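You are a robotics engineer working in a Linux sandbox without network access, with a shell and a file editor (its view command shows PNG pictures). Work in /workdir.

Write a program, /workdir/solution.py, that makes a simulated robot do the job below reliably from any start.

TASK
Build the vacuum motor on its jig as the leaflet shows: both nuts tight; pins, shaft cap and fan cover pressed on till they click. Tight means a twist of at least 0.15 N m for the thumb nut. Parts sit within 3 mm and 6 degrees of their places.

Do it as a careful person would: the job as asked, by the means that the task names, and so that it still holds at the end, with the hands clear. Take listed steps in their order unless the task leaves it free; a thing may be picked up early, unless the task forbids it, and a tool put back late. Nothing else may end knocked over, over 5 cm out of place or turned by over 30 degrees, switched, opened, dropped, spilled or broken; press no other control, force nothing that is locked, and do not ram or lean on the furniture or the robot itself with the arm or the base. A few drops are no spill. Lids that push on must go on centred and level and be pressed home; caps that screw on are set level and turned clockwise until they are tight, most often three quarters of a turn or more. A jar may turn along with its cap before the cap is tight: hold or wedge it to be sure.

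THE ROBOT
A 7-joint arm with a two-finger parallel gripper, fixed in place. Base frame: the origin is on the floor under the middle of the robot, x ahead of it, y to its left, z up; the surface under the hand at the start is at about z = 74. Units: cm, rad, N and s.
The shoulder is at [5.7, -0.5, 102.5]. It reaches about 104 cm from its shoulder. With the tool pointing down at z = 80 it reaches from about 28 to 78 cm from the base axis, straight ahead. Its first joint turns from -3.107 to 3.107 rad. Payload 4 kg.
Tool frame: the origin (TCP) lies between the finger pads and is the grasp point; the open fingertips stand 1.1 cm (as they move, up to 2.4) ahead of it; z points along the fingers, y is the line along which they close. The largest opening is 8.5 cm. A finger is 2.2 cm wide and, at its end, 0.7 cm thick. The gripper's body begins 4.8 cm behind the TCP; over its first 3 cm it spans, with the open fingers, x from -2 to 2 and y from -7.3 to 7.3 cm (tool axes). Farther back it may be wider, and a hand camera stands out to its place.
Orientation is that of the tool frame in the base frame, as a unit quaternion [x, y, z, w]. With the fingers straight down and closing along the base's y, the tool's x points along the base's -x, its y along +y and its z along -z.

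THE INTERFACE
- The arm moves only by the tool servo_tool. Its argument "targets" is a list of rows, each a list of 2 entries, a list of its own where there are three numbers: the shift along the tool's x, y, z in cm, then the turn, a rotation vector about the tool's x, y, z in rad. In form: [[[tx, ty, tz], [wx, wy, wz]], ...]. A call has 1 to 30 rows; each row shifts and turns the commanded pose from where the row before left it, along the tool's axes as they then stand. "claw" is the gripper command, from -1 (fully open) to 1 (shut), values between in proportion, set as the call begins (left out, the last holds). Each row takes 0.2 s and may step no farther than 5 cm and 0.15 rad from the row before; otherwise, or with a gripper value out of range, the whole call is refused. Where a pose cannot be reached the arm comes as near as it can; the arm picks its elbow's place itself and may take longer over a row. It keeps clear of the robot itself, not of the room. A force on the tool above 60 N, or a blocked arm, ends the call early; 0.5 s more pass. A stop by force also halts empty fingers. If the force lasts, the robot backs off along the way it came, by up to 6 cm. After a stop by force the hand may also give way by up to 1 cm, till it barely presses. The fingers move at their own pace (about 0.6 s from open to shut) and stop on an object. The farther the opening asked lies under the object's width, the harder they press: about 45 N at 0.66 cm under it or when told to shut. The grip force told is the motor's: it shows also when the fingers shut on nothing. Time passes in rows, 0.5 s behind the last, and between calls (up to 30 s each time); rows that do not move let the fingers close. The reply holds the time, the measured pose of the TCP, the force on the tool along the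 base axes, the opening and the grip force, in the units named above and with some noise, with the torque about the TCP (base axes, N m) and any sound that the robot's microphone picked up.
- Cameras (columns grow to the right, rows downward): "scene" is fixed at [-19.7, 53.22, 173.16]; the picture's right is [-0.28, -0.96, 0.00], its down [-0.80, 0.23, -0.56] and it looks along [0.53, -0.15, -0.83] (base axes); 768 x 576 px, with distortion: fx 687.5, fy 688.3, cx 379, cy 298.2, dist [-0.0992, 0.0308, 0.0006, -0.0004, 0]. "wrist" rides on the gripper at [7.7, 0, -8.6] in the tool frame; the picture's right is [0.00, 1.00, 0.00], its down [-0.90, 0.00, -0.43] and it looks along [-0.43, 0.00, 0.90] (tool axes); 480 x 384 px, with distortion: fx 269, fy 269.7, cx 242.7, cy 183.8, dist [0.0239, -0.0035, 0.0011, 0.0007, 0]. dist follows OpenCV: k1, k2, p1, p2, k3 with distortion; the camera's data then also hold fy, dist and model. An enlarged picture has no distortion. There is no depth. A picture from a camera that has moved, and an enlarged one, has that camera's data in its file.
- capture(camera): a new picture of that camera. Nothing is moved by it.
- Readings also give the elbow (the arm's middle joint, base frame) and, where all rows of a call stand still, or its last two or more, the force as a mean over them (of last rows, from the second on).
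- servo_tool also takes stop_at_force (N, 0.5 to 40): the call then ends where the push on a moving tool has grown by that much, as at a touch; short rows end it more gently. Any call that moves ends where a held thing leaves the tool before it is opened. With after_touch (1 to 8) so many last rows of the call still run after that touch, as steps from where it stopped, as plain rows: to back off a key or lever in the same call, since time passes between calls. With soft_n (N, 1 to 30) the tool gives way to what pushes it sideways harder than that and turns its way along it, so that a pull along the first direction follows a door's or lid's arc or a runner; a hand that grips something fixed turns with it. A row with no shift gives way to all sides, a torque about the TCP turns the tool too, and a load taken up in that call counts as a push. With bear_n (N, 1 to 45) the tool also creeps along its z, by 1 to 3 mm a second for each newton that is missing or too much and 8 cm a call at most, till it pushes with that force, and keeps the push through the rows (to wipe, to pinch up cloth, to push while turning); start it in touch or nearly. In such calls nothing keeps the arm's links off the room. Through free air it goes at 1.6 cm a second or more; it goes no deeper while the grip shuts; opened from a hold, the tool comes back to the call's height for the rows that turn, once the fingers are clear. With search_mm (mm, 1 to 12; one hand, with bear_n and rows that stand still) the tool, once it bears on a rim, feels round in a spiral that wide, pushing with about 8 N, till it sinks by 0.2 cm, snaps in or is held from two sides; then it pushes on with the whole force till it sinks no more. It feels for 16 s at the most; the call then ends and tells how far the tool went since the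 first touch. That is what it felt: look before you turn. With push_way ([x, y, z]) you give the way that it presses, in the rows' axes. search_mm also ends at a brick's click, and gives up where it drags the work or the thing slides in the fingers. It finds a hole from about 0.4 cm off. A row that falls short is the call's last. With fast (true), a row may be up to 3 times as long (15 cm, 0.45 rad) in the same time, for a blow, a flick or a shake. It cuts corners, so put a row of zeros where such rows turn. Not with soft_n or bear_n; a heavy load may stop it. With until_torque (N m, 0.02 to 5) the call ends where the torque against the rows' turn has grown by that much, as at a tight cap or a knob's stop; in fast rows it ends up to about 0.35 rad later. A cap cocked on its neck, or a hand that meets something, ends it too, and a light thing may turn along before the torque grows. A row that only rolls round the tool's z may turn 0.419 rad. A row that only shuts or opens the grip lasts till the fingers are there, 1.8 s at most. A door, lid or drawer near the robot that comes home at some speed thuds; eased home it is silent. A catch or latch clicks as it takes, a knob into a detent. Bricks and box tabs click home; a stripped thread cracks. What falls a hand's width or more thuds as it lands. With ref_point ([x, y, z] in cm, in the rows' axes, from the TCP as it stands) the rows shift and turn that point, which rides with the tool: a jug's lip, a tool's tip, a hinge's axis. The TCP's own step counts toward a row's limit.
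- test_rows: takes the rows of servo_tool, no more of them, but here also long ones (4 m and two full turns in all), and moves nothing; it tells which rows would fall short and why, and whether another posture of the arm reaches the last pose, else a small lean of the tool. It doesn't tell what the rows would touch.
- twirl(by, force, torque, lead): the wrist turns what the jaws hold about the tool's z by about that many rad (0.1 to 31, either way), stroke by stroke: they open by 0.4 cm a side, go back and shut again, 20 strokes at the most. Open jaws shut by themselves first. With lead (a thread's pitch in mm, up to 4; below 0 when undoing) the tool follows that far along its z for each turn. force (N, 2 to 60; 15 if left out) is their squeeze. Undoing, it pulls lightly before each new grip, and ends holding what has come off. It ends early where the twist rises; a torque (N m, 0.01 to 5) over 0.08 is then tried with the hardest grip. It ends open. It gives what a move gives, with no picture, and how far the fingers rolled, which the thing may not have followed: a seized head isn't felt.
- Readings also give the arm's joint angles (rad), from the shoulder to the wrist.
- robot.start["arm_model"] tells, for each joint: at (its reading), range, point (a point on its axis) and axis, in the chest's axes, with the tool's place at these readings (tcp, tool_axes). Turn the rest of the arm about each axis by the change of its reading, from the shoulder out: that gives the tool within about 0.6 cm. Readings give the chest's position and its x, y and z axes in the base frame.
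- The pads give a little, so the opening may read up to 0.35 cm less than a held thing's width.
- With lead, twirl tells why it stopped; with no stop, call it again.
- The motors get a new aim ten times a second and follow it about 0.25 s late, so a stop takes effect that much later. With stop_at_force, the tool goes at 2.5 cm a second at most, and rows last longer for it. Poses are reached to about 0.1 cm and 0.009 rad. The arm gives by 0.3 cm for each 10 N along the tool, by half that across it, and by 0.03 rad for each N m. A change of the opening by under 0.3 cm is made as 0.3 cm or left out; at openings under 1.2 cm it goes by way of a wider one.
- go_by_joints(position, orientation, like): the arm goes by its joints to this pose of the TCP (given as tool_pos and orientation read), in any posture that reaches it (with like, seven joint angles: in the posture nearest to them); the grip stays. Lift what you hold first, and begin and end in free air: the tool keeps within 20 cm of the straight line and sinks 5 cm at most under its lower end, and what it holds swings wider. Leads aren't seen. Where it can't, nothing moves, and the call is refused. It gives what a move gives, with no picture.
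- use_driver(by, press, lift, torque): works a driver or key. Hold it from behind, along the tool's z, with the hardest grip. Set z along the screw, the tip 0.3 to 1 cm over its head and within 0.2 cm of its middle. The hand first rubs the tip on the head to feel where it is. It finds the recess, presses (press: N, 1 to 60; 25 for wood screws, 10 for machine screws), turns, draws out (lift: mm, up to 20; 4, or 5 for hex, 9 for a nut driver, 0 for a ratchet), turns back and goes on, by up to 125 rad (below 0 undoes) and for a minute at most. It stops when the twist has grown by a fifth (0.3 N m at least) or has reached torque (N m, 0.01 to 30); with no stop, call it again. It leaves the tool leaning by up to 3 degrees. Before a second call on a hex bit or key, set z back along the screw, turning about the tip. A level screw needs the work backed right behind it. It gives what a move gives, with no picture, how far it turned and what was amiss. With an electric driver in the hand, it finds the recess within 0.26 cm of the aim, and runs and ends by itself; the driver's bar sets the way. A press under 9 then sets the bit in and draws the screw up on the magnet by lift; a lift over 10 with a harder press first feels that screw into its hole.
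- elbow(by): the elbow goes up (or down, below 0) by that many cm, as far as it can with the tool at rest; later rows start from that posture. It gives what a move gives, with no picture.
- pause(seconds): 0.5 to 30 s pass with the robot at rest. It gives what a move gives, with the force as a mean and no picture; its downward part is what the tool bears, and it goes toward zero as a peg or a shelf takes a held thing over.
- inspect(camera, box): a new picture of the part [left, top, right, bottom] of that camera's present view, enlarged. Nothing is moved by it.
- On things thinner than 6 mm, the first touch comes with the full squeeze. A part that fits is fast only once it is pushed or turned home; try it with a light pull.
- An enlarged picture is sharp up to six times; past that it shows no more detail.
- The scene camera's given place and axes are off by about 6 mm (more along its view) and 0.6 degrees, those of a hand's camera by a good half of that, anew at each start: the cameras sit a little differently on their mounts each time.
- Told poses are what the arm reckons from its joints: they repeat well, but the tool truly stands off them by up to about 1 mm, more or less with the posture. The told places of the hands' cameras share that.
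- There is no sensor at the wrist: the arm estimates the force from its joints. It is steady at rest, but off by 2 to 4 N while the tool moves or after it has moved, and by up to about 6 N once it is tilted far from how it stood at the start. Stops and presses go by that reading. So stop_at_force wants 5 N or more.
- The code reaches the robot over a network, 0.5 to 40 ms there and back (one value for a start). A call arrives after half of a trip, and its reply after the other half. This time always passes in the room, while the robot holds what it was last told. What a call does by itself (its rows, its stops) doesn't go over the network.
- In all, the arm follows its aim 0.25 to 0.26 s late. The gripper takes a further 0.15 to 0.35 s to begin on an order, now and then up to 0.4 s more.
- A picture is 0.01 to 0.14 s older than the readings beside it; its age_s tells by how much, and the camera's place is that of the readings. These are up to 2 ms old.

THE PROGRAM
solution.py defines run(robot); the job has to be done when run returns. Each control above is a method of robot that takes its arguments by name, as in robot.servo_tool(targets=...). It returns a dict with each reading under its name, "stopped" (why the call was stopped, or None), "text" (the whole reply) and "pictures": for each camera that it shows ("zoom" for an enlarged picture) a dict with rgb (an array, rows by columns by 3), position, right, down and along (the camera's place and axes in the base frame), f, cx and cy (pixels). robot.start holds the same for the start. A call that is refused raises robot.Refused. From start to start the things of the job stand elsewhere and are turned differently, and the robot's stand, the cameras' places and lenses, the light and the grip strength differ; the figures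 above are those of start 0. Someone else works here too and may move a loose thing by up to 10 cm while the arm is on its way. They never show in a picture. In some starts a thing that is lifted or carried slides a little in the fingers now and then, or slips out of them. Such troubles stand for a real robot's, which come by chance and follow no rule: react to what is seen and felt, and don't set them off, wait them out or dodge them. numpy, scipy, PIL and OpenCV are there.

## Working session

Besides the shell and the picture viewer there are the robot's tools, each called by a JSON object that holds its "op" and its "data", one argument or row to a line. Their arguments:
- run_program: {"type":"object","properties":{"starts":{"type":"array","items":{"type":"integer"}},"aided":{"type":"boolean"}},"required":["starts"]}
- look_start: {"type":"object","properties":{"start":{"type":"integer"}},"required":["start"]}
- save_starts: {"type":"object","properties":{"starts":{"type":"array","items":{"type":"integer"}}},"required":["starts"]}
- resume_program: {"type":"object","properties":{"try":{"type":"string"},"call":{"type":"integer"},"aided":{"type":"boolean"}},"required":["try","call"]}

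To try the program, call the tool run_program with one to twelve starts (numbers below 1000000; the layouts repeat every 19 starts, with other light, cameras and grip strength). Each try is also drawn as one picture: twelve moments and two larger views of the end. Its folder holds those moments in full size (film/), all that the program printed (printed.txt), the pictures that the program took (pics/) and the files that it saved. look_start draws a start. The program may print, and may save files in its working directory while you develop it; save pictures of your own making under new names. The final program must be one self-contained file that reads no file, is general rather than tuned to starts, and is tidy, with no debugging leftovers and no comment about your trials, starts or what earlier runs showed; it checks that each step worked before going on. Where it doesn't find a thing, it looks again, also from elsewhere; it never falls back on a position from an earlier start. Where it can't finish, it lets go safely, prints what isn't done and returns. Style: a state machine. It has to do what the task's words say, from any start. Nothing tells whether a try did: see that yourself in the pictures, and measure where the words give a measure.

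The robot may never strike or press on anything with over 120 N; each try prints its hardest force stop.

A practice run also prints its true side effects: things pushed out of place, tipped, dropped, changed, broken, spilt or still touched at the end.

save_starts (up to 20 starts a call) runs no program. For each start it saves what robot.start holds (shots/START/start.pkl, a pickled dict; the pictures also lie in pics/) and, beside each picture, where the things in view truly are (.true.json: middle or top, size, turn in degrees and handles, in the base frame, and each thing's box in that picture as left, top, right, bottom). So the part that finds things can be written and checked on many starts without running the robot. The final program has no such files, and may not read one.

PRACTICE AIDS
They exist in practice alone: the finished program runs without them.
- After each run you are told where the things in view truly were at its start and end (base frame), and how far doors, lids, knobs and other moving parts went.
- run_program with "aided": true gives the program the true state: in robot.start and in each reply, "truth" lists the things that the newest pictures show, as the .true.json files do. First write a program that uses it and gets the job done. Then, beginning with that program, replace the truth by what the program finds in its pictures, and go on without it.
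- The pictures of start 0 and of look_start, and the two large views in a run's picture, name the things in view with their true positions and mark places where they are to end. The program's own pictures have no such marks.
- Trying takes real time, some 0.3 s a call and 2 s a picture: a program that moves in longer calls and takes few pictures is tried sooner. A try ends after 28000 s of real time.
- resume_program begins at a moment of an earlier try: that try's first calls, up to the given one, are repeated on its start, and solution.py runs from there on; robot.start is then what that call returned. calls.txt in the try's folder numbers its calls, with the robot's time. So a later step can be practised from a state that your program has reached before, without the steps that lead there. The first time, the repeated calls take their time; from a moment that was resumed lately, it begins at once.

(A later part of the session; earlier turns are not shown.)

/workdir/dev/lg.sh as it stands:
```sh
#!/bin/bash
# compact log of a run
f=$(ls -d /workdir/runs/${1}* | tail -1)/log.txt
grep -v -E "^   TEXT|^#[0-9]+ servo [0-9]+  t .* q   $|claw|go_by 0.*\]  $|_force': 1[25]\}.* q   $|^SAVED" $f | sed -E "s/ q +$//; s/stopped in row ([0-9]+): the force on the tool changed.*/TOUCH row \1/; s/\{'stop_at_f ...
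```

```bash
cd /workdir; python dev/sm.py 037
```

```text
== 037_start27 done 9 t 1387.5
missing [] way ['rotor', 'collar'] 
#56 collar -> mat cost 2.51 w 1.48 tilts 15 15 [57.1 28. 74.4] [31.5 48. 74. ] cpu 2.1
#75 rotor -> mat cost 7.98 w 0.80 tilts 30 30 [57.3 15.8 76. ] [30.3 61.4 76. ] cpu 5.0
#130 servo 3 t 231.7 [43.24, 10.85, 86.03] F [2.0, 0.3, -1.5] o 0.0 q [-0.1, 0.6, -0.3, 1.7, -0.0, 1.1, -0.4] stopped in row 18: the held thing left the tool; the commanded pose is now the measured one {'heard': 'thud', 'stopped in row 18': 'the held thing lef
#130 lower bearing: the bearing left the fingers
#131 search lower bearing] bearing 
#381 lock pin -> mat cost 6.15 w 1.17 tilts 0 0 [32.8 24.7 74.6] [22.9 56.7 74.6] cpu 59.9
#509 upper bearing: the bearing doesn't go in
#521 upper bearing: the bearing doesn't go in
#533 upper bearing: the bearing doesn't go in
#561 upper bearing: the bearing doesn't go in
#573 upper bearing: the bearing doesn't go in
#585 upper bearing: the bearing doesn't go in
#615 upper bearing: the bearing doesn't go in
#624 Not done: upper bearing, first thumb nut, second thumb nut, spacer, impeller, collar, shaft cap, fan cover
== 037_start28 done 7 t 908.5
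missing [] way ['lock pin'] 
#56 lock pin -> mat cost 7.40 w 1.17 tilts 0 0 [49.6 32.5 76.1] [30.5 48.8 74.6] cpu 53.8
#98 lower bearing: the bearing doesn't show under the fingers
#103 search lower bearing] bearing 
#204 rotor: the rotor doesn't go in
#213 rotor: the rotor doesn't go in
#222 rotor: the rotor doesn't go in
#277 brush holder -> mat cost 3.36 w 1.40 tilts 15 15 [41.7 25.1 74.8] [19.7 48.5 74. ] cpu 7.3
#402 servo 4 t 761.5 [46.38, 34.63, 83.12] F [-0.5, -1.3, 1.4] o 0.0 q [0.7, 0.7, -0.0, 1.5, 0.0, 0.9, -1.3] stopped in row 3: the force on the tool passed its limit at 60 N (the readings are from after the stop); the commanded pose is now the measured one {'h
#414 second lock pin: the lock pin doesn't show under the fingers
#420 second lock pin: the lock pin doesn't show under the fingers
#429 second lock pin: the lock pin doesn't show under the fingers
#438 second lock pin: the lock pin doesn't show under the fingers
#447 second lock pin: the lock pin doesn't show under the fingers
#456 second lock pin: the lock pin doesn't show under the fingers
#462 second lock pin: the lock pin doesn't show under the fingers
#465 Not done: second lock pin, fan bracket, upper bearing, first thumb nut, second thumb nut, spacer, impeller
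== 037_start29 done 18 t 2158.9
missing ['shaft cap'] way ['lock pin'] 
#70 lock pin -> mat cost 7.93 w 1.17 tilts 0 0 [68.7 18.4 76.1] [50.4 32.7 74.6] cpu 63.9
#136+ go_by_ }
#155 stator -> mat cost 4.09 w 5.80 tilts 21 21 [60.1 59.1 76.3] [57. 42. 74.] cpu 5.2
#164 stator: the fingers did not get the stator
#166 stator -> mat cost 4.78 w 5.80 tilts 21 21 [60.2 59.1 76.3] [57. 42. 74.] cpu 4.3
#174 stator: the fingers did not get the stator
#176 stator -> mat cost 6.37 w 5.80 tilts 21 21 [60.4 59.2 76.3] [57. 42. 74.] cpu 4.6
#184 stator: the fingers did not get the stator
#186 stator -> mat cost 7.11 w 5.80 tilts 21 21 [60.5 59.3 76.3] [57. 42. 74.] cpu 4.5
#194 stator: the fingers did not get the stator
#196 stator -> mat cost 6.86 w 5.80 tilts 45 45 [60.6 59.3 76.3] [57. 42. 74.] cpu 4.7
#289 brush holder -> mat cost 2.87 w 2.00 tilts 0 0 [75.5 6.1 74.7] [54.1 39.5 74. ] cpu 6.4
#356 lock pin -> mat cost 7.71 w 1.17 tilts 30 30 [83. 24. 74.6] [55.1 38.3 74.6] cpu 47.5
#512 fan bracket -> mat cost 5.63 w 3.54 tilts 45 45 [78.1 51.6 75.5] [57. 46.5 74. ] cpu 4.0
#627 first thumb nut: the thumb nut isn't home
#681 second thumb nut: the thumb nut isn't home
#777 search shaft cap] collar 
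#898 fan cover: the fan cover left the fingers
#899 search fan cover] fan cover 
#990 The motor is built.
== 037_start30 done 18 t 1821.0
missing [] way ['lock pin'] 
#55 lock pin -> mat cost 6.93 w 1.17 tilts 0 0 [49.9 30.3 76.1] [30.5 50.7 74.6] cpu 39.4
#96 bearing -> mat cost 5.80 w 2.47 tilts 0 0 [49.4 22.7 74.4] [21. 46.5 74. ] cpu 12.5
#254 first brush holder: the brush holder doesn't go in
#265 first brush holder: the brush holder doesn't go in
#276 first brush holder: the brush holder doesn't go in
#466 servo 4 t 920.4 [42.96, 38.2, 83.1] F [-0.5, -2.3, 0.3] o 0.0 q [0.8, 0.7, 0.1, 1.5, -0.1, 0.9, -1.3] stopped in row 4: the force on the tool passed its limit at 60 N (the readings are from after the stop); the commanded pose is now the measured one {'hea
#806 The motor is built.
== 037_start31 done 1 t 451.3
missing [] way ['spacer', 'lock pin'] 
#56 lock pin -> mat cost 7.13 w 1.17 tilts 0 0 [55.8 27.7 76.1] [38.6 42.8 74.6] cpu 72.4
#74 spacer -> mat cost 1.28 w 1.70 tilts 0 0 [43.9 23.7 74.5] [30. 48. 74.] cpu 1.2
#131 lower bearing: the bearing doesn't go in
#133 lower bearing: the bearing has slid too far in the fingers
#138 bearing -> mat cost 10.33 w 2.47 tilts 18 18 [53.4 28. 77.9] [21. 51. 74.1] cpu 22.1
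#141 lower bearing: the bearing doesn't show under the fingers
#144 bearing -> mat cost 10.12 w 2.47 tilts 18 18 [53.5 27.9 77.9] [21. 51. 74.1] cpu 21.1
#149 lower bearing: the bearing doesn't show under the fingers
#152 bearing -> mat cost 10.14 w 2.47 tilts 18 18 [53.5 27.9 77.9] [21. 51. 74.1] cpu 19.8
#157 lower bearing: the bearing doesn't show under the fingers
#160 bearing -> mat cost 10.20 w 2.47 tilts 18 18 [53.5 28. 77.9] [21. 51. 74.1] cpu 19.9
#165 lower bearing: the bearing doesn't show under the fingers
#168 bearing -> mat cost 10.51 w 2.47 tilts 33 33 [53.4 28. 77.9] [21. 51. 74.1] cpu 20.8
#171 lower bearing: the bearing doesn't show under the fingers
#174 Not done: lower bearing, stator, rotor, first brush holder, second brush holder, first lock pin, second lo
```

```bash
cd /workdir; dev/lg.sh 037_start27 200 | awk '/STATE locate.*upper bearing/{f=1} f' | head -62 | grep -v "^STATE"
```

```text
FIT f0490_226 locate bearing step [ 0.098 0.051 0.005 -0. 0. -0. ] borne 0.82 [62.502 -4.416 73.991] yaw -0.0 tilt 0.0
PLAN bearing -> upper bearing cost 0.96 w 2.47 tilts 0 0 [62.5 -4.4 74.4] [49.8 24.4 86. ] cpu 3.1
FIT f0493_227 take bearing step [ 0.06 0.019 0.001 0. 0. -0. ] borne 0.84 [62.562 -4.397 73.992] yaw -0.0 tilt 0.0
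FIT f0497_228 look_in_hand bearing step [-0.034 0.01 -0.078 -0.001 -0.012 0. ] borne 0.82 [62.519 -4.406 74.069] yaw -0.0 tilt 0.7
FIT f0497_229 look_in_hand bearing step [-0.051 0.003 -0.001 0. 0. 0. ] borne 0.77 [62.511 -4.399 73.993] yaw -0.0 tilt 0.0
FIT f0497_230 look_in_hand bearing step [-0.072 0.009 -0.001 0. -0.007 -0. ] borne 0.84 [62.499 -4.404 74.035] yaw 0.0 tilt 0.4
FIT f0500_231 look_in_hand bearing step [-0.008 0.002 0.007 -0.002 -0.001 -0.001] borne 0.76 [49.879 24.388 91.844] yaw 30.0 tilt 0.4
FIT f0500_232 look_in_hand bearing step [-0.003 0.001 -0. -0. 0. -0. ] borne 0.76 [49.883 24.392 91.85 ] yaw 30.0 tilt 0.3
FIT f0500_233 look_in_hand bearing step [-0.002 0. -0.001 0. -0.005 -0. ] borne 0.78 [49.881 24.392 91.852] yaw 30.0 tilt 0.5
FIT f0501_234 sight work step [ 0.077 -0.012 0.005 0. 0. -0.002] borne 0.35 [0.032 0.079 0.005] yaw -0.1 tilt 0.0
#504 servo 13 saf10 [50.08, 24.54, 92.23] F [-0.7, 0.0, -0.7] o 2.6 q [0.4, 0.6, -0.2, 1.5, 0.1, 1.1, -0.1] TOUCH row 5
#505 servo 5 {'bear_n': 12, } [50.15, 24.54, 91.97] F [-0.9, 0.0, 8.5] o 2.6
#506 servo 11 saf10 [50.05, 24.51, 91.78] F [0.8, -1.0, -0.3] o 2.6 q [0.4, 0.6, -0.2, 1.5, 0.1, 1.1, -0.1] TOUCH row 4
#507 servo 5 {'bear_n': 12, } [50.14, 24.55, 91.77] F [0.4, -1.0, 11.1] o 2.6
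#508 servo 2 {'bear_n': 12, , 'search_mm': 3} [50.21, 24.3, 91.66] F [-1.0, 0.1, 6.2] o 2.6 q {'the tool went since the first touch': [0.09, -0.24, -0.11]}
#509 servo 2 {'bear_n': 12, , 'search_mm': 5} [50.22, 24.9, 91.65] F [-5.4, -5.6, 7.8] o 2.6 q {'the tool went since the first touch': [0.01, 0.6, -0.04]}
SAY upper bearing: the bearing doesn't go in
FIT f0512_235 look_in_hand bearing step [ 0.001 0. -0.03 -0. -0.038 -0. ] borne 0.82 [49.834 24.392 91.912] yaw 30.3 tilt 2.3
FIT f0512_236 look_in_hand bearing step [-0.01 -0.001 -0. 0. -0.002 0. ] borne 0.81 [49.844 24.399 91.879] yaw 30.3 tilt 0.3
FIT f0512_237 look_in_hand bearing step [-0.018 -0. -0.002 0. -0.021 -0. ] borne 0.81 [49.83 24.391 91.892] yaw 30.3 tilt 1.3
FIT f0513_238 sight work step [ 0.045 0.069 -0.002 0. 0. -0.001] borne 0.35 [ 0.022 0.116 -0.002] yaw -0.1 tilt 0.0
#516 servo 13 saf10 [49.93, 24.45, 92.18] F [1.4, 0.8, -0.7] o 2.6 q [0.4, 0.6, -0.2, 1.5, 0.1, 1.0, -0.1] TOUCH row 6
#517 servo 5 {'bear_n': 12, } [50.02, 24.54, 92.19] F [0.8, 1.1, 10.9] o 2.6
#518 servo 2 {'bear_n': 12, , 'search_mm': 3} [49.83, 24.53, 91.92] F [1.0, -0.1, 6.8] o 2.6 q {'the tool went since the first touch': [-0.19, -0.01, -0.27]}
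#519 servo 11 saf10 [49.96, 24.67, 91.76] F [0.7, 0.1, -0.9] o 2.6 q [0.4, 0.6, -0.2, 1.6, 0.1, 1.0, -0.1] TOUCH row 5
#520 servo 2 {'bear_n': 12, , 'search_mm': 3} [49.79, 24.38, 91.66] F [1.9, 0.0, 7.4] o 2.6 q {'the tool went since the first touch': [-0.21, -0.31, -0.12]}
#521 servo 2 {'bear_n': 12, , 'search_mm': 5} [50.05, 24.6, 91.52] F [-2.6, -0.2, 7.1] o 2.6 q {'the tool went since the first touch': [0.26, 0.22, -0.12]}
SAY upper bearing: the bearing doesn't go in
FIT f0524_239 look_in_hand bearing step [ 0.001 0.001 -0.004 0. -0.025 0. ] borne 0.83 [49.775 24.401 91.868] yaw 30.2 tilt 1.6
FIT f0524_240 look_in_hand bearing step [ 0. 0. -0. 0. -0.002 0. ] borne 0.83 [49.787 24.408 91.862] yaw 30.2 tilt 0.3
FIT f0524_241 look_in_hand bearing step [-0.002 0. -0.002 0. -0.022 -0. ] borne 0.81 [49.775 24.402 91.866] yaw 30.2 tilt 1.4
FIT f0525_242 sight work step [ 0.047 0.069 -0.007 -0. 0. -0. ] borne 0.32 [ 0.04 0.085 -0.007] yaw -0.0 tilt 0.0
#528 servo 13 saf10 [49.82, 24.44, 92.28] F [1.1, -0.8, -0.5] o 2.6 q [0.4, 0.5, -0.2, 1.6, 0.1, 1.0, -0.1] TOUCH row 5
#529 servo 5 {'bear_n': 12, } [49.9, 24.52, 92.19] F [0.3, -0.6, 11.0] o 2.6
#530 servo 2 {'bear_n': 12, , 'search_mm': 3} [49.81, 24.35, 91.88] F [1.4, -2.5, 7.2] o 2.56 q {'the tool went since the first touch': [-0.09, -0.15, -0.31]}
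#531 servo 11 saf10 [49.96, 24.46, 91.66] F [0.1, -1.6, -2.6] o 2.56 q [0.4, 0.5, -0.2, 1.6, 0.1, 1.0, -0.1] TOUCH row 5
#532 servo 2 {'bear_n': 12, , 'search_mm': 3} [49.52, 24.35, 91.52] F [3.4, -2.0, 6.4] o 2.53 q {'the tool went since the first touch': [-0.5, -0.15, -0.14]}
#533 servo 2 {'bear_n': 12, , 'search_mm': 5} [50.08, 24.87, 91.5] F [-4.6, -7.3, 8.6] o 2.53 q {'the tool went since the first touch': [0.54, 0.52, -0.02]}
SAY upper bearing: the bearing doesn't go in
#538 servo 4 saf10 [22.54, 50.99, 76.44] F [2.0, -1.6, 6.4] o 2.53
FIT f0542_243 locate bearing step [ 0.054 0.008 0.003 -0. 0. 0. ] borne 0.80 [22.554 51.008 73.989] yaw 60.0 tilt 0.0
PLAN bearing -> upper bearing cost 2.18 w 2.47 tilts 0 0 [22.6 51. 74.4] [49.8 24.4 86. ] cpu 11.7
FIT f0545_244 take bearing step [-0.013 -0.027 0.002 -0. 0. 0. ] borne 0.83 [22.54 50.981 73.99 ] yaw 60.0 tilt 0.0
FIT f0549_245 look_in_hand bearing step [ 0.05 0.005 -0.091 0.001 -0.011 0.001] borne 0.82 [22.577 51.014 74.081] yaw 59.9 tilt 0.6
FIT f0549_246 look_in_hand bearing step [-0.012 0.001 -0. 0. -0.001 0. ] borne 0.82 [22.56 50.962 73.99 ] yaw 60.0 tilt 0.1
```

```bash
cd /workdir; cat dev/look.py; grep -E "INSERTED|CHECK" runs/037_start29/log.txt | tr '\n' ';' | cut -c1-3000
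```

```text
from dbg import *
import glob
# look.py run start scale fitnumber... : overlays of fit results drawn after enlarging -> /tmp/v/f.png
def big(p,things,k=2,others=()):
    im=cv2.resize(np.ascontiguousarray((255*(p.rgb[...,::-1]/255.)**.75).astype(np.uint8)),None,fx=k,fy=k,interpolation=cv2.INTER_CUBIC)
    for t in things:
        E=shown_edges(t,p,others)
        for u in (p.project(carry(t.pose,E[:,:3]))+.5)*k-.5: cv2.circle(im,(int(round(u[0]*8)),int(round(u[1]*8))),8,(255,0,255),-1,cv2.LINE_AA,3)
    return im
if __name__=='__main__':
    ims=[]
    for n in sys.argv[4:]:
        f=glob.glob('../runs/%s_start%s/fits/f%s*.pkl'%(sys.argv[1],sys.argv[2],n)); f.sort()
        th,ps,sp,ot,ab,r=pickle.load(open(f[0],'rb')); ims+=[big(p,[Thing(th.kind,r[0])],float(sys.argv[3]),[o for o in ot if o is not th]) for p in ps]
    w=max(1,int(1600/ims[0].shape[1])); w=min(w,len(ims)); ims=[cv2.resize(i,ims[0].shape[1::-1]) for i in ims]; ims+=[ims[0]*0]*(-len(ims)%w)
    cv2.imwrite('/tmp/v/f.png',np.vstack([np.hstack(ims[k:k+w]) for k in range(0,len(ims),w)]))
INSERTED h 0.10 aside 0.06 tilt 0.002;INSERTED h -0.03 aside 0.01 tilt 0.009;CHECK end frame h -0.12 aside 0.06 tilt 0.005 accept;INSERTED h 0.66 aside 0.04 tilt 0.003;CHECK lower bearing h 0.21 aside 0.01 tilt 0.059 press;CHECK lower bearing h 0.03 aside 0.01 tilt 0.008 accept;INSERTED h 0.10 aside 0.06 tilt 0.006;INSERTED h -0.01 aside 0.07 tilt 0.006;CHECK stator h 0.08 aside 0.04 tilt 0.010 accept;INSERTED h 0.06 aside 0.14 tilt 0.006;CHECK stand h -0.06 aside 0.04 tilt 0.004 plan;INSERTED h -0.01 aside 0.11 tilt 0.005;CHECK rotor h -0.05 aside 0.13 tilt 0.009 accept;INSERTED h 0.04 aside 0.02 tilt 0.003;INSERTED h -0.00 aside 0.02 tilt 0.005;CHECK first brush holder h -0.03 aside 0.12 tilt 0.022 accept;INSERTED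 h -0.10 aside 0.08 tilt 0.003;CHECK second brush holder h -0.07 aside 0.09 tilt 0.007 accept;INSERTED h -0.03 aside 0.06 tilt 0.006;INSERTED h 0.71 aside 0.18 tilt 0.016;CHECK stand h 0.06 aside 0.09 tilt 0.004 plan;INSERTED h 0.65 aside 0.02 tilt 0.004;CHECK first lock pin h 0.65 aside 0.04 tilt 0.009 press;CHECK first lock pin h -0.04 aside 0.04 tilt 0.004 accept;INSERTED h 0.68 aside 0.13 tilt 0.005;CHECK stand h 0.01 aside 0.12 tilt 0.011 plan;INSERTED h 0.44 aside 0.09 tilt 0.003;CHECK second lock pin h 0.49 aside 0.06 tilt 0.005 press;CHECK second lock pin h 0.01 aside 0.09 tilt 0.002 accept;INSERTED h 0.04 aside 0.08 tilt 0.006;INSERTED h -0.04 aside 0.08 tilt 0.003;CHECK fan bracket h -0.09 aside 0.08 tilt 0.008 accept;INSERTED h 0.66 aside 0.05 tilt 0.005;CHECK upper bearing h -0.11 aside 0.05 tilt 0.009 press;CHECK upper bearing h -0.08 aside 0.02 tilt 0.009 accept;INSERTED h 0.37 aside 0.10 tilt 0.002;INSERTED h 0.29 aside 0.09 tilt 0.006;CHECK first thumb nut h -0.04 aside 0.06 tilt 0.010 accept;INSERTED h 0.31 aside 0.14 tilt 0.009;INSERTED h 0.41 aside 0.10 tilt 0.004;CHECK second thumb nut h -0.07 aside 0.10 tilt 0.026 accept;INSERTED h -0.05 aside 0.07 tilt 0.001;CHECK spacer h -0.08 aside 0.05 tilt 0.024 accept;INSERTED h -0.08 aside 0.08 tilt 0.003;CHECK impeller h -0.09 aside 0.00 tilt 0.009 accept;INSERTED h 1.49 aside 0.06 tilt 0.004;CHECK collar h -0.15 aside 0.05 tilt 0.007 accept;INSERTED h 0.02 aside 0.03 tilt 0.003;INSERTED h 0.07 aside 0.02 tilt 0.002;INSERTED h 0.19 aside 0.04 tilt 0.003;CHECK shaft cap h 0.14 aside 0.06 tilt 0.022 press;CHECK shaft cap h 0.03 aside 0.04 tilt 0.007 accept;INSERTED h 0.31 aside 0.07 tilt 0.001;CHECK fan cover h 0.14 aside 0.19 tilt 0.026 press;CHECK fan cover h -0.01 aside 0.16 tilt 0.027 accept;INSERTED h 0.57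 aside 0.19 tilt 0.006;CHECK inlet seal h 0.80 aside 0.04 tilt 0.053 press;CHECK inlet seal h 0.01 aside 0.02 tilt 0.010 accept;
```

```bash
cd /workdir; for r in 037_start29 037_start30 034_start24; do echo == $r; dev/lg.sh $r 190 | awk '/STATE locate.*upper bearing/{f=1} /STATE check/{if(f)exit} f' | grep -v "^STATE" | tail -7; done; grep -E "INSERTED|CHECK" runs/037_start27/log.txt | tr '\n' ';' | cut -c1-1500; grep -E "^#50[1-4] " runs/037_start27/log.txt | cut -c1-200; grep -E "claw': 1" runs/037_start27/log.txt | sed -E 's/.* o ([0-9.]+).*/\1/' | tr '\n' ' '; echo;  grep -E "claw': 1" runs/037_start29/log.txt | sed -E 's/.* o ([0-9.]+).*/\1/' | tr '\n' ' '
```

```text
== 037_start29
FIT f0562_248 look_in_hand bearing step [-0.003 -0.002 -0.001 -0. -0.01 0. ] borne 0.80 [ 70.161 -13.705 73.992] yaw -0.0 tilt 0.6
FIT f0565_249 look_in_hand bearing step [ 0. -0.001 -0.001 0.001 0.001 -0. ] borne 0.81 [67.579 16.89 91.878] yaw 29.6 tilt 0.0
FIT f0565_250 look_in_hand bearing step [-0.001 -0.001 -0. 0. 0. -0. ] borne 0.81 [67.578 16.889 91.877] yaw 29.6 tilt 0.1
FIT f0565_251 look_in_hand bearing step [ 0.001 -0.002 -0.001 -0. -0.005 0. ] borne 0.82 [67.576 16.889 91.877] yaw 29.6 tilt 0.3
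FIT f0566_252 sight work step [ 0.07 -0.016 -0.004 -0. 0. -0.002] borne 0.32 [ 0.041 0.102 -0.004] yaw -0.1 tilt 0.0
#569 servo 13 saf10 [67.51, 17.02, 89.13] F [-0.7, 1.1, 0.1] o 2.55
INSERTED h 0.66 aside 0.05 tilt 0.005
== 037_start30
FIT f0507_228 look_in_hand bearing step [-0.007 0.006 -0.001 -0. -0.01 0. ] borne 0.82 [71.342 16.259 74.01 ] yaw -0.0 tilt 0.6
FIT f0510_229 look_in_hand bearing step [-0.003 -0.001 0.002 0.004 -0.002 0. ] borne 0.83 [46.255 35.013 91.971] yaw 30.2 tilt 0.3
FIT f0510_230 look_in_hand bearing step [-0.001 -0.001 -0. 0. -0. 0. ] borne 0.83 [46.259 35.013 91.973] yaw 30.2 tilt 0.1
FIT f0510_231 look_in_hand bearing step [ 0. -0.001 -0.001 -0. -0.006 0. ] borne 0.79 [46.257 35.012 91.974] yaw 30.2 tilt 0.3
FIT f0511_232 sight work step [ 0.028 0.049 -0.013 -0. -0. 0.001] borne 0.42 [ 0.079 -0.018 -0.013] yaw 0.1 tilt 0.0
#514 servo 13 saf10 [46.34, 35.03, 89.18] F [0.4, -2.4, -0.3] o 2.56
INSERTED h 0.70 aside 0.08 tilt 0.001
== 034_start24
FIT f0606_283 look_in_hand bearing step [ 0.005 0.019 -0. 0. -0.007 0. ] borne 0.78 [71.635 -4.376 73.951] yaw -0.0 tilt 0.4
FIT f0609_284 look_in_hand bearing step [ 0.006 -0. -0.009 0.002 0.003 0. ] borne 0.82 [52.377 32.053 91.727] yaw 29.3 tilt 0.5
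FIT f0609_285 look_in_hand bearing step [-0.001 -0.001 -0. 0. 0. -0. ] borne 0.83 [52.369 32.047 91.718] yaw 29.3 tilt 0.3
FIT f0609_286 look_in_hand bearing step [ 0. 0. -0. 0. -0.003 -0. ] borne 0.82 [52.368 32.046 91.718] yaw 29.3 tilt 0.2
FIT f0610_287 sight work step [ 0.006 0.037 0.009 -0. 0. -0. ] borne 0.36 [0.001 0.045 0.009] yaw -0.0 tilt 0.0
#613 servo 14 saf10 [52.43, 31.99, 89.08] F [-0.2, -0.9, 0.4] o 2.55
INSERTED h 0.54 aside 0.04 tilt 0.002
INSERTED h -0.00 aside 0.06 tilt 0.002;INSERTED h -0.15 aside 0.11 tilt 0.007;INSERTED h 0.05 aside 0.08 tilt 0.003;CHECK end frame h -0.09 aside 0.03 tilt 0.001 accept;INSERTED h 0.46 aside 0.06 tilt 0.004;CHECK lower bearing h 0.38 aside 0.03 tilt 0.034 press;CHECK lower bearing h 0.00 aside 0.04 tilt 0.006 accept;INSERTED h -0.05 aside 0.15 tilt 0.003;CHECK stator h -0.07 aside 0.02 tilt 0.033 accept;INSERTED h 0.07 aside 0.04 tilt 0.006;CHECK stand h 0.07 aside 0.15 tilt 0.017 plan;INSERTED h 0.05 aside 0.13 tilt 0.002;CHECK rotor h 0.00 aside 0.08 tilt 0.011 accept;INSERTED h 0.04 aside 0.06 tilt 0.006;CHECK first brush holder h -0.03 aside 0.08 tilt 0.007 accept;INSERTED h -0.05 aside 0.02 tilt 0.001;CHECK second brush holder h -0.11 aside 0.05 tilt 0.006 accept;INSERTED h 0.88 aside 0.02 tilt 0.004;CHECK stand h 0.13 aside 0.02 tilt 0.008 plan;INSERTED h 0.58 aside 0.00 tilt 0.002;CHECK first lock pin h 0.65 aside 0.08 tilt 0.011 press;CHECK first lock pin h 0.01 aside 0.04 tilt 0.014 accept;INSERTED h 0.03 aside 0.03 tilt 0.002;INSERTED h 0.65 aside 0.09 tilt 0.022;CHECK stand h 0.15 aside 0.02 tilt 0.006 plan;INSERTED h 0.64 aside 0.09 tilt 0.010;CHECK second lock pin h 0.76 aside 0.05 tilt 0.002 press;CHECK second lock pin h 0.08 aside 0.02 tilt 0.002 accept;INSERTED h -0.06 aside 0.06 tilt 0.003;CHECK fan bracket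 h -0.07 aside 0.04 tilt 0.005 accept;
#502 servo 3 {'stop_at_force': 15} t 901.2 [50.01, 24.43, 93.38] F [0.4, -0.9, -0.4] o 2.6 q   
#503 servo 3 {'stop_at_force': 15} t 902.3 [49.99, 24.41, 92.71] F [0.3, -0.1, -1.2] o 2.6 q   
#504 servo 13 {'stop_at_force': 10} t 903.9 [50.08, 24.54, 92.23] F [-0.7, 0.0, -0.7] o 2.6 q [0.4, 0.6, -0.2, 1.5, 0.1, 1.1, -0.1] stopped in row 5: the force on the tool changed by as much as was as
1.44 0.8 2.07 2.56 2.53 5.87 3.91 0.8 1.99 1.99 1.16 1.16 0.0 1.16 1.16 1.16 0.0 3.59 2.6 2.6 2.6 
1.16 2.07 2.58 6.39 6.29 6.32 6.36 5.98 5.92 3.91 0.75 2.01 2.01 2.01 1.16 1.16 1.19 0.0 1.16 1.19 0.0 3.6 3.6 2.55 2.18 2.18 2.18 2.11 1.67 3.64 1.5 1.36 1.36 1.39 0.0 4.32 4.28 0.65 
```

```bash
cd /workdir/dev; ./py look.py 037 27 1.6 0500_233 0501_234 0512_237 0513_238
```

```text
(no output)
```

View /tmp/v/f.png

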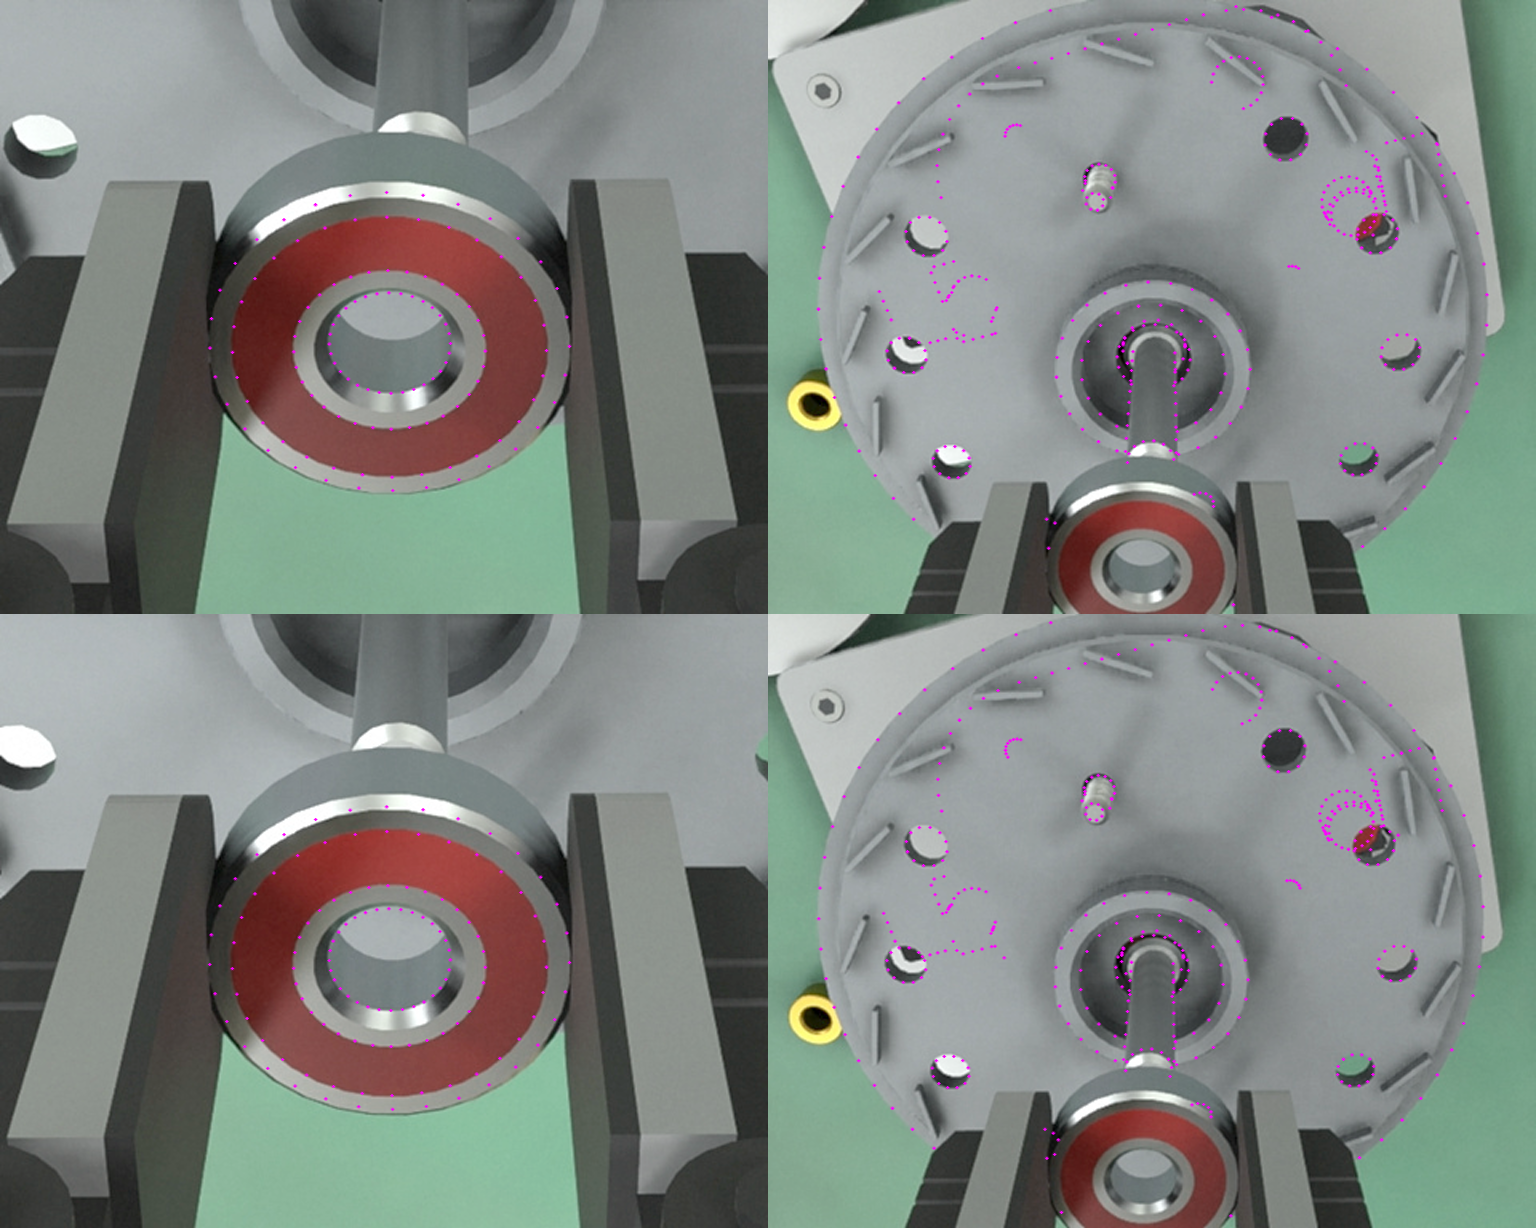

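```bash
cd /workdir; dev/lg.sh 037_start28 170 | awk '/^FIT f019[0-9].*sight/{f=1} /CHECK rotor/{if(f){print;exit}} f' | grep -v -E "^STATE|look_in_hand" | sed 's/ q \[[^]]*\]//; s/the tool went since the first touch/went/' | head -50; echo; dev/lg.sh 037_start30 170 | awk '/PLAN brush holder -> first/{f=1} /CHECK first brush/{if(f){print;exit}} f' | grep -v -E "^STATE|look_in_hand" | sed 's/ q \[[^]]*\]//; s/the tool went since the first touch/went/' | head -60
```

```text
FIT f0199_067 sight work step [ 0.068 0.01 0.032 0. 0. -0.003] borne 0.82 [0.022 0.2 0.032] yaw -0.2 tilt 0.0
#202 servo 14 saf10 [66.72, 10.94, 82.77] F [-2.1, -1.5, -1.5] o 3.91 TOUCH row 11
#203 servo 5 {'bear_n': 12, } [66.71, 10.93, 82.76] F [-2.7, -1.9, 8.4] o 3.91
#204 servo 2 {'bear_n': 12, , 'search_mm': 3} [66.71, 11.3, 81.62] F [-2.3, -0.9, -1.8] o 3.91 stopped in row 2: it sank and bea
SAY rotor: the rotor doesn't go in
FIT f0208_071 sight work step [ 0.063 -0.009 0.05 0. 0. -0.005] borne 0.88 [-0.006 0.281 0.05 ] yaw -0.3 tilt 0.0
#211 servo 13 saf10 [66.7, 10.94, 82.72] F [0.4, -1.2, -1.2] o 3.91 TOUCH row 10
#212 servo 5 {'bear_n': 12, } [66.73, 10.94, 82.71] F [-2.4, -2.3, 9.1] o 3.91
#213 servo 2 {'bear_n': 12, , 'search_mm': 3} [66.68, 11.22, 81.58] F [-0.4, -1.4, -1.6] o 3.91 stopped in row 2: it sank and be
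SAY rotor: the rotor doesn't go in
FIT f0217_075 sight work step [ 0.084 0.003 0.055 0. 0. -0.004] borne 0.86 [0.024 0.256 0.055] yaw -0.2 tilt 0.0
#220 servo 13 saf10 [66.73, 10.91, 82.69] F [-1.8, -0.6, -2.6] o 3.91 TOUCH row 10
#221 servo 5 {'bear_n': 12, } [66.74, 10.89, 82.68] F [-4.0, -0.6, 7.8] o 3.91
#222 servo 2 {'bear_n': 12, , 'search_mm': 3} [66.66, 11.24, 81.55] F [-1.6, -1.6, 0.0] o 3.91 stopped in row 2: it sank and bea
SAY rotor: the rotor doesn't go in
#228 servo 4 saf10 [20.92, 48.03, 77.31] F [-0.3, -1.9, -2.3] o 3.91 TOUCH row 4
FIT f0232_076 locate rotor step [ 0.371 0.036 0.003 0. -0. -0.002] borne 0.54 [28.271 48.02 76.027] yaw -0.0 tilt 90.0
PLAN rotor -> socket cost 3.21 w 3.96 tilts 45 45 [21.4 48. 76. ] [67.2 11.9 74.4] cpu 2.5
FIT f0236_077 take rotor step [ 0.125 -0.002 0.003 0. 0. -0.003] borne 0.62 [28.397 47.998 76.03 ] yaw 179.6 tilt 90.0
FIT f0245_084 sight work step [ 0.04 -0.025 -0.002 0. 0. -0.001] borne 0.70 [ 0.031 0.014 -0.002] yaw -0.0 tilt 0.0
#248 servo 14 saf10 [67.28, 10.98, 81.34] F [-2.3, -2.0, 3.9] o 3.91
INSERTED h 0.02 aside 0.05 tilt 0.002
FIT f0254_085 sight work step [ 0.048 0.018 0.046 0. 0. -0.006] borne 0.73 [-0.041 0.396 0.046] yaw -0.3 tilt 0.0
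FIT f0254_086 examine rotor step [ 0.039 0.025 0.081 0.001 -0.001 -0. ] borne 0.52 [67.324 11.969 74.572] yaw 89.6 tilt 0.1
FIT f0254_087 examine rotor step [ 0.005 -0.005 -0.679 -0.01 0.009 0. ] borne 0.48 [67.22 11.862 74.746] yaw 89.7 tilt 0.8
FIT f0254_088 examine rotor step [ 0.149 0.183 -0.453 -0.034 0.03 -0. ] borne 0.26 [67.218 11.889 75.913] yaw 89.7 tilt 2.6
FIT f0254_089 examine rotor step [-0.163 0.03 -0.097 -0.037 0.007 0. ] borne 0.12 [67.067 11.713 77.199] yaw 89.7 tilt 2.2
CHECK stand h 0.13 aside 0.08 tilt 0.001 plan
PLAN rotor -> rotor cost 0.00 w 0.80 tilts 0 0 [67.3 12. 81.5] [49.8 31.4 76. ] cpu 0.2
FIT f0257_090 take rotor step [-0.028 -0.069 -0.001 0. 0. 0.003] borne 0.58 [67.296 11.9 74.571] yaw 89.8 tilt 0.1
FIT f0265_097 sight work step [-0.019 0.049 -0.003 0. -0. 0.002] borne 0.57 [ 0.034 -0.034 -0.003] yaw 0.1 tilt 0.0
#268 servo 30 saf10 [49.73, 31.37, 89.79] F [0.4, -0.8, -1.3] o 0.81
#269 servo 2 saf10 [49.75, 31.44, 89.8] F [-0.5, -0.5, 3.1] o 0.81
INSERTED h -0.02 aside 0.04 tilt 0.002
FIT f0276_098 sight work step [-0.016 -0.006 -0.003 0. 0. -0.003] borne 0.49 [-0.113 0.148 -0.003] yaw -0.2 tilt 0.0
FIT f0276_099 examine rotor step [ 0.049 0.031 -0.068 0.003 -0.004 0. ] borne 0.64 [49.826 31.46 75.973] yaw 104.8 tilt 0.3
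FIT f0276_100 examine rotor step [-0.01 0.023 -0.297 0.002 -0.034 -0. ] borne 0.51 [49.975 31.448 76.692] yaw 104.8 tilt 2.0
FIT f0276_101 examine rotor step [ 0.038 0.011 -0.787 0.001 0.066 -0.001] borne 0.42 [49.329 31.425 77.159] yaw 104.7 tilt 3.8
FIT f0276_102 examine rotor step [-0.026 -0.188 -0.244 0.011 0.069 -0. ] borne 0.26 [49.247 31.29 78.648] yaw 104.7 tilt 4.0
FIT f0276_103 examine rotor step [ 0.175 -0.185 -0.501 0.011 0.042 0. ] borne 0.22 [49.632 31.295 79.325] yaw 104.8 tilt 2.6
FIT f0276_104 examine rotor step [ 0.03 0.228 -0.264 -0.006 0.021 0. ] borne 0.20 [49.636 31.584 80.501] yaw 104.8 tilt 1.2
FIT f0276_105 examine rotor step [-0.118 -0.205 -0.168 0.008 -0.082 -0. ] borne 0.08 [50.195 31.246 81.562] yaw 104.8 tilt 4.7
FIT f0276_106 examine rotor step [ 0.139 -0.18 0.148 -0.016 0.007 0. ] borne 0.05 [49.839 31.109 82.801] yaw 104.8 tilt 0.9
FIT f0276_107 examine rotor step [ 0.034 -0.079 -0.252 -0.026 0.016 -0. ] borne -0.01 [49.673 31.137 83.348] yaw 104.8 tilt 1.7
FIT f0276_108 examine rotor step [-0.296 0.113 0.157 0.013 0.029 0. ] borne 0.08 [49.257 31.594 84.701] yaw 104.8 tilt 1.9
CHECK rotor h -0.07 aside 0.09 tilt 0.005 accept

PLAN brush holder -> first brush holder cost 0.86 w 2.00 tilts 0 0 [40.9 19.6 74.7] [49.7 31.6 77.9] cpu 0.1
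FIT f0239_097 take brush holder step [0.02 0.031 0. 0. 0. 0.001] borne 0.85 [41.387 19.569 74.003] yaw -9.6 tilt 0.0
FIT f0247_104 sight work step [0. 0. 0. 0. 0. 0.] borne 0.00 [0. 0. 0.] yaw 0.0 tilt 0.0
#250 servo 18 saf10 [54.14, 27.06, 80.77] F [0.6, -2.1, -0.3] o 2.02 TOUCH row 8
#251 servo 5 {'bear_n': 12, } [54.16, 27.1, 80.76] F [9.7, -8.0, -2.2] o 2.02
#252 servo 2 {'bear_n': 12, , 'search_mm': 3} [53.55, 27.51, 80.16] F [1.8, -2.5, -0.3] o 2.02 stopped in row 2: it sank and bear
#253 servo 13 saf10 [53.55, 27.51, 80.16] F [2.6, -1.5, -0.5] o 2.02 TOUCH row 5
#254 servo 2 {'bear_n': 12, , 'search_mm': 3} [51.1, 30.14, 80.28] F [1.7, -0.5, -1.0] o 2.02 stopped in row 2: it sank and bears
SAY first brush holder: the brush holder doesn't go in
FIT f0258_108 sight work step [0. 0. 0. 0. 0. 0.] borne 0.00 [0. 0. 0.] yaw 0.0 tilt 0.0
#261 servo 18 saf10 [54.18, 27.15, 80.8] F [3.0, -2.1, 0.0] o 2.02 TOUCH row 8
#262 servo 5 {'bear_n': 12, } [54.17, 27.14, 80.84] F [8.7, -7.5, 0.5] o 2.02
#263 servo 2 {'bear_n': 12, , 'search_mm': 3} [53.64, 27.7, 80.37] F [2.8, 0.1, -1.6] o 2.02 stopped in row 2: it sank and bears a
#264 servo 13 saf10 [53.6, 27.68, 80.39] F [3.5, 0.4, -1.9] o 2.02 TOUCH row 5
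#265 servo 2 {'bear_n': 12, , 'search_mm': 3} [51.05, 30.19, 80.37] F [3.1, -1.3, -0.3] o 2.02 stopped in row 2: it sank and bears
SAY first brush holder: the brush holder doesn't go in
FIT f0269_112 sight work step [0. 0. 0. 0. 0. 0.] borne 0.00 [0. 0. 0.] yaw 0.0 tilt 0.0
#272 servo 18 saf10 [54.11, 27.15, 80.81] F [1.6, 0.5, -1.0] o 2.02 TOUCH row 8
#273 servo 5 {'bear_n': 12, } [54.11, 27.16, 80.86] F [9.4, -7.7, 0.3] o 2.02
#274 servo 2 {'bear_n': 12, , 'search_mm': 3} [53.45, 27.57, 80.27] F [-0.5, -0.4, 0.1] o 2.02 stopped in row 2: it sank and bears
#275 servo 13 saf10 [53.42, 27.55, 80.27] F [1.2, -0.5, -0.6] o 2.02 TOUCH row 5
#276 servo 2 {'bear_n': 12, , 'search_mm': 3} [50.99, 30.18, 80.35] F [3.3, -2.1, -0.2] o 2.02 stopped in row 2: it sank and bears
SAY first brush holder: the brush holder doesn't go in
#281 servo 4 saf10 [21.1, 49.33, 76.55] F [2.2, 1.1, 1.4] o 2.02
FIT f0285_113 locate brush holder step [ 0.236 0.427 0.006 -0. 0. 0.012] borne 0.89 [19.986 47.372 74.006] yaw 60.7 tilt 0.0
PLAN brush holder -> first brush holder cost 3.17 w 2.00 tilts 30 30 [19.7 46.9 74.7] [49.7 31.6 77.9] cpu 6.3
FIT f0289_114 take brush holder step [ 0.029 -0.018 0.001 -0. 0. 0.003] borne 0.77 [20.014 47.355 74.006] yaw 60.9 tilt 0.0
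FIT f0297_121 sight work step [-0.008 -0.024 -0.012 -0. 0. 0. ] borne 0.28 [ 0.007 -0.045 -0.012] yaw 0.0 tilt 0.0
#300 servo 18 saf10 [51.93, 29.51, 80.68] F [4.7, -3.5, -2.1] o 2.02
INSERTED h -0.06 aside 0.09 tilt 0.004
FIT f0306_122 sight work step [-0.017 -0.026 -0.038 0. 0. 0.004] borne 0.42 [ 0.134 -0.225 -0.038] yaw 0.2 tilt 0.0
FIT f0306_123 examine brush holder step [-0.014 0.088 -0.078 -0.001 0.006 0.007] borne 0.85 [49.693 31.661 77.754] yaw -44.3 tilt 0.4
FIT f0306_124 examine brush holder step [-0.125 0.194 -0.163 0.001 0.002 0.002] borne 0.20 [50.18 31.175 77.671] yaw -44.6 tilt 0.1
FIT f0306_125 examine brush holder step [-0.325 0.074 -0.103 -0.002 -0.01 -0.001] borne 0.22 [50.584 30.46 77.739] yaw -44.8 tilt 0.7
FIT f0306_126 examine brush holder step [-0.029 -0.212 -0.01 0.013 0. 0.002] borne 0.05 [51.47 29.595 77.825] yaw -44.6 tilt 0.6
FIT f0306_127 examine brush holder step [-0.102 -0.135 -0.041 0.009 -0.005 0.008] borne 0.07 [52.001 29.08 77.799] yaw -44.3 tilt 0.5
FIT f0306_128 examine brush holder step [ 0.2 0.17 -0.118 -0.01 0.003 -0.023] borne 0.04 [52.882 28.769 77.728] yaw -46.0 tilt 0.7
CHECK first brush holder h -0.07 aside 0.10 tilt 0.007 accept
```

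```bash
cd /workdir; grep -E "^FIT f02(39|4[0-9]|5[0-9])_.*look_in" runs/037_start30/log.txt | cut -c1-170; echo; grep -E "^FIT f0(18[5-9]|19[0-9])_.*(look_in|take)" runs/037_start28/log.txt | cut -c1-170; cd dev;  ./py look.py 037 30 1.3 0243_100 0246_103 0247_104
```

```text
FIT f0243_098 look_in_hand brush holder step [-0.4   -0.002  0.33  -0.002  0.056  0.001] borne 0.90 [41.028 19.59  73.552] yaw -9.7 tilt 3.2
FIT f0243_099 look_in_hand brush holder step [-0.006 -0.001 -0.    -0.     0.     0.   ] borne 0.73 [41.374 19.53  74.003] yaw -9.6 tilt 0.0
FIT f0243_100 look_in_hand brush holder step [-0.001 -0.     0.    -0.     0.001 -0.   ] borne 0.90 [41.028 19.59  73.55 ] yaw -9.7 tilt 3.3
FIT f0246_101 look_in_hand brush holder step [-0.027  0.002  0.046  0.001 -0.012  0.002] borne 0.79 [54.038 27.258 77.826] yaw -45.3 tilt 0.2
FIT f0246_102 look_in_hand brush holder step [-0.002 -0.    -0.     0.    -0.    -0.   ] borne 0.79 [54.063 27.228 77.84 ] yaw -45.2 tilt 0.5
FIT f0246_103 look_in_hand brush holder step [ 0.007 -0.007  0.     0.001 -0.003  0.001] borne 0.80 [54.075 27.232 77.842] yaw -45.3 tilt 0.3
FIT f0257_105 look_in_hand brush holder step [ 0.011 -0.003  0.003 -0.    -0.005 -0.004] borne 0.86 [54.074 27.209 78.008] yaw -44.8 tilt 0.2
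FIT f0257_106 look_in_hand brush holder step [ 0.004  0.003  0.     0.    -0.    -0.   ] borne 0.85 [54.074 27.213 77.998] yaw -45.0 tilt 0.4
FIT f0257_107 look_in_hand brush holder step [ 0.013  0.006  0.     0.    -0.005 -0.   ] borne 0.79 [54.074 27.211 78.003] yaw -45.0 tilt 0.2

FIT f0188_060 take rotor step [-0.008 -0.04  -0.    -0.    -0.     0.003] borne 0.47 [58.468 12.327 76.023] yaw 138.0 tilt 90.0
FIT f0192_061 look_in_hand rotor step [-0.054  0.023  0.106  0.003  0.037  0.011] borne 0.43 [58.4   12.272 76.136] yaw -34.2 tilt 92.1
FIT f0192_062 look_in_hand rotor step [-0.004 -0.003 -0.     0.    -0.    -0.   ] borne 0.45 [58.46  12.325 76.02 ] yaw -174.4 tilt 90.0
FIT f0192_063 look_in_hand rotor step [-0.009 -0.017 -0.    -0.001  0.004 -0.004] borne 0.50 [58.484 12.356 76.049] yaw -48.2 tilt 90.2
FIT f0198_064 look_in_hand rotor step [-0.019  0.002  0.06   0.     0.002 -0.001] borne 0.63 [67.299 11.947 79.205] yaw 59.8 tilt 0.3
FIT f0198_065 look_in_hand rotor step [ 0.004  0.001  0.     0.    -0.    -0.   ] borne 0.60 [67.271 11.909 79.215] yaw 59.8 tilt 0.2
FIT f0198_066 look_in_hand rotor step [ 0.008  0.015 -0.     0.     0.002  0.002] borne 0.52 [67.242 11.913 79.211] yaw 59.7 tilt 0.2
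```

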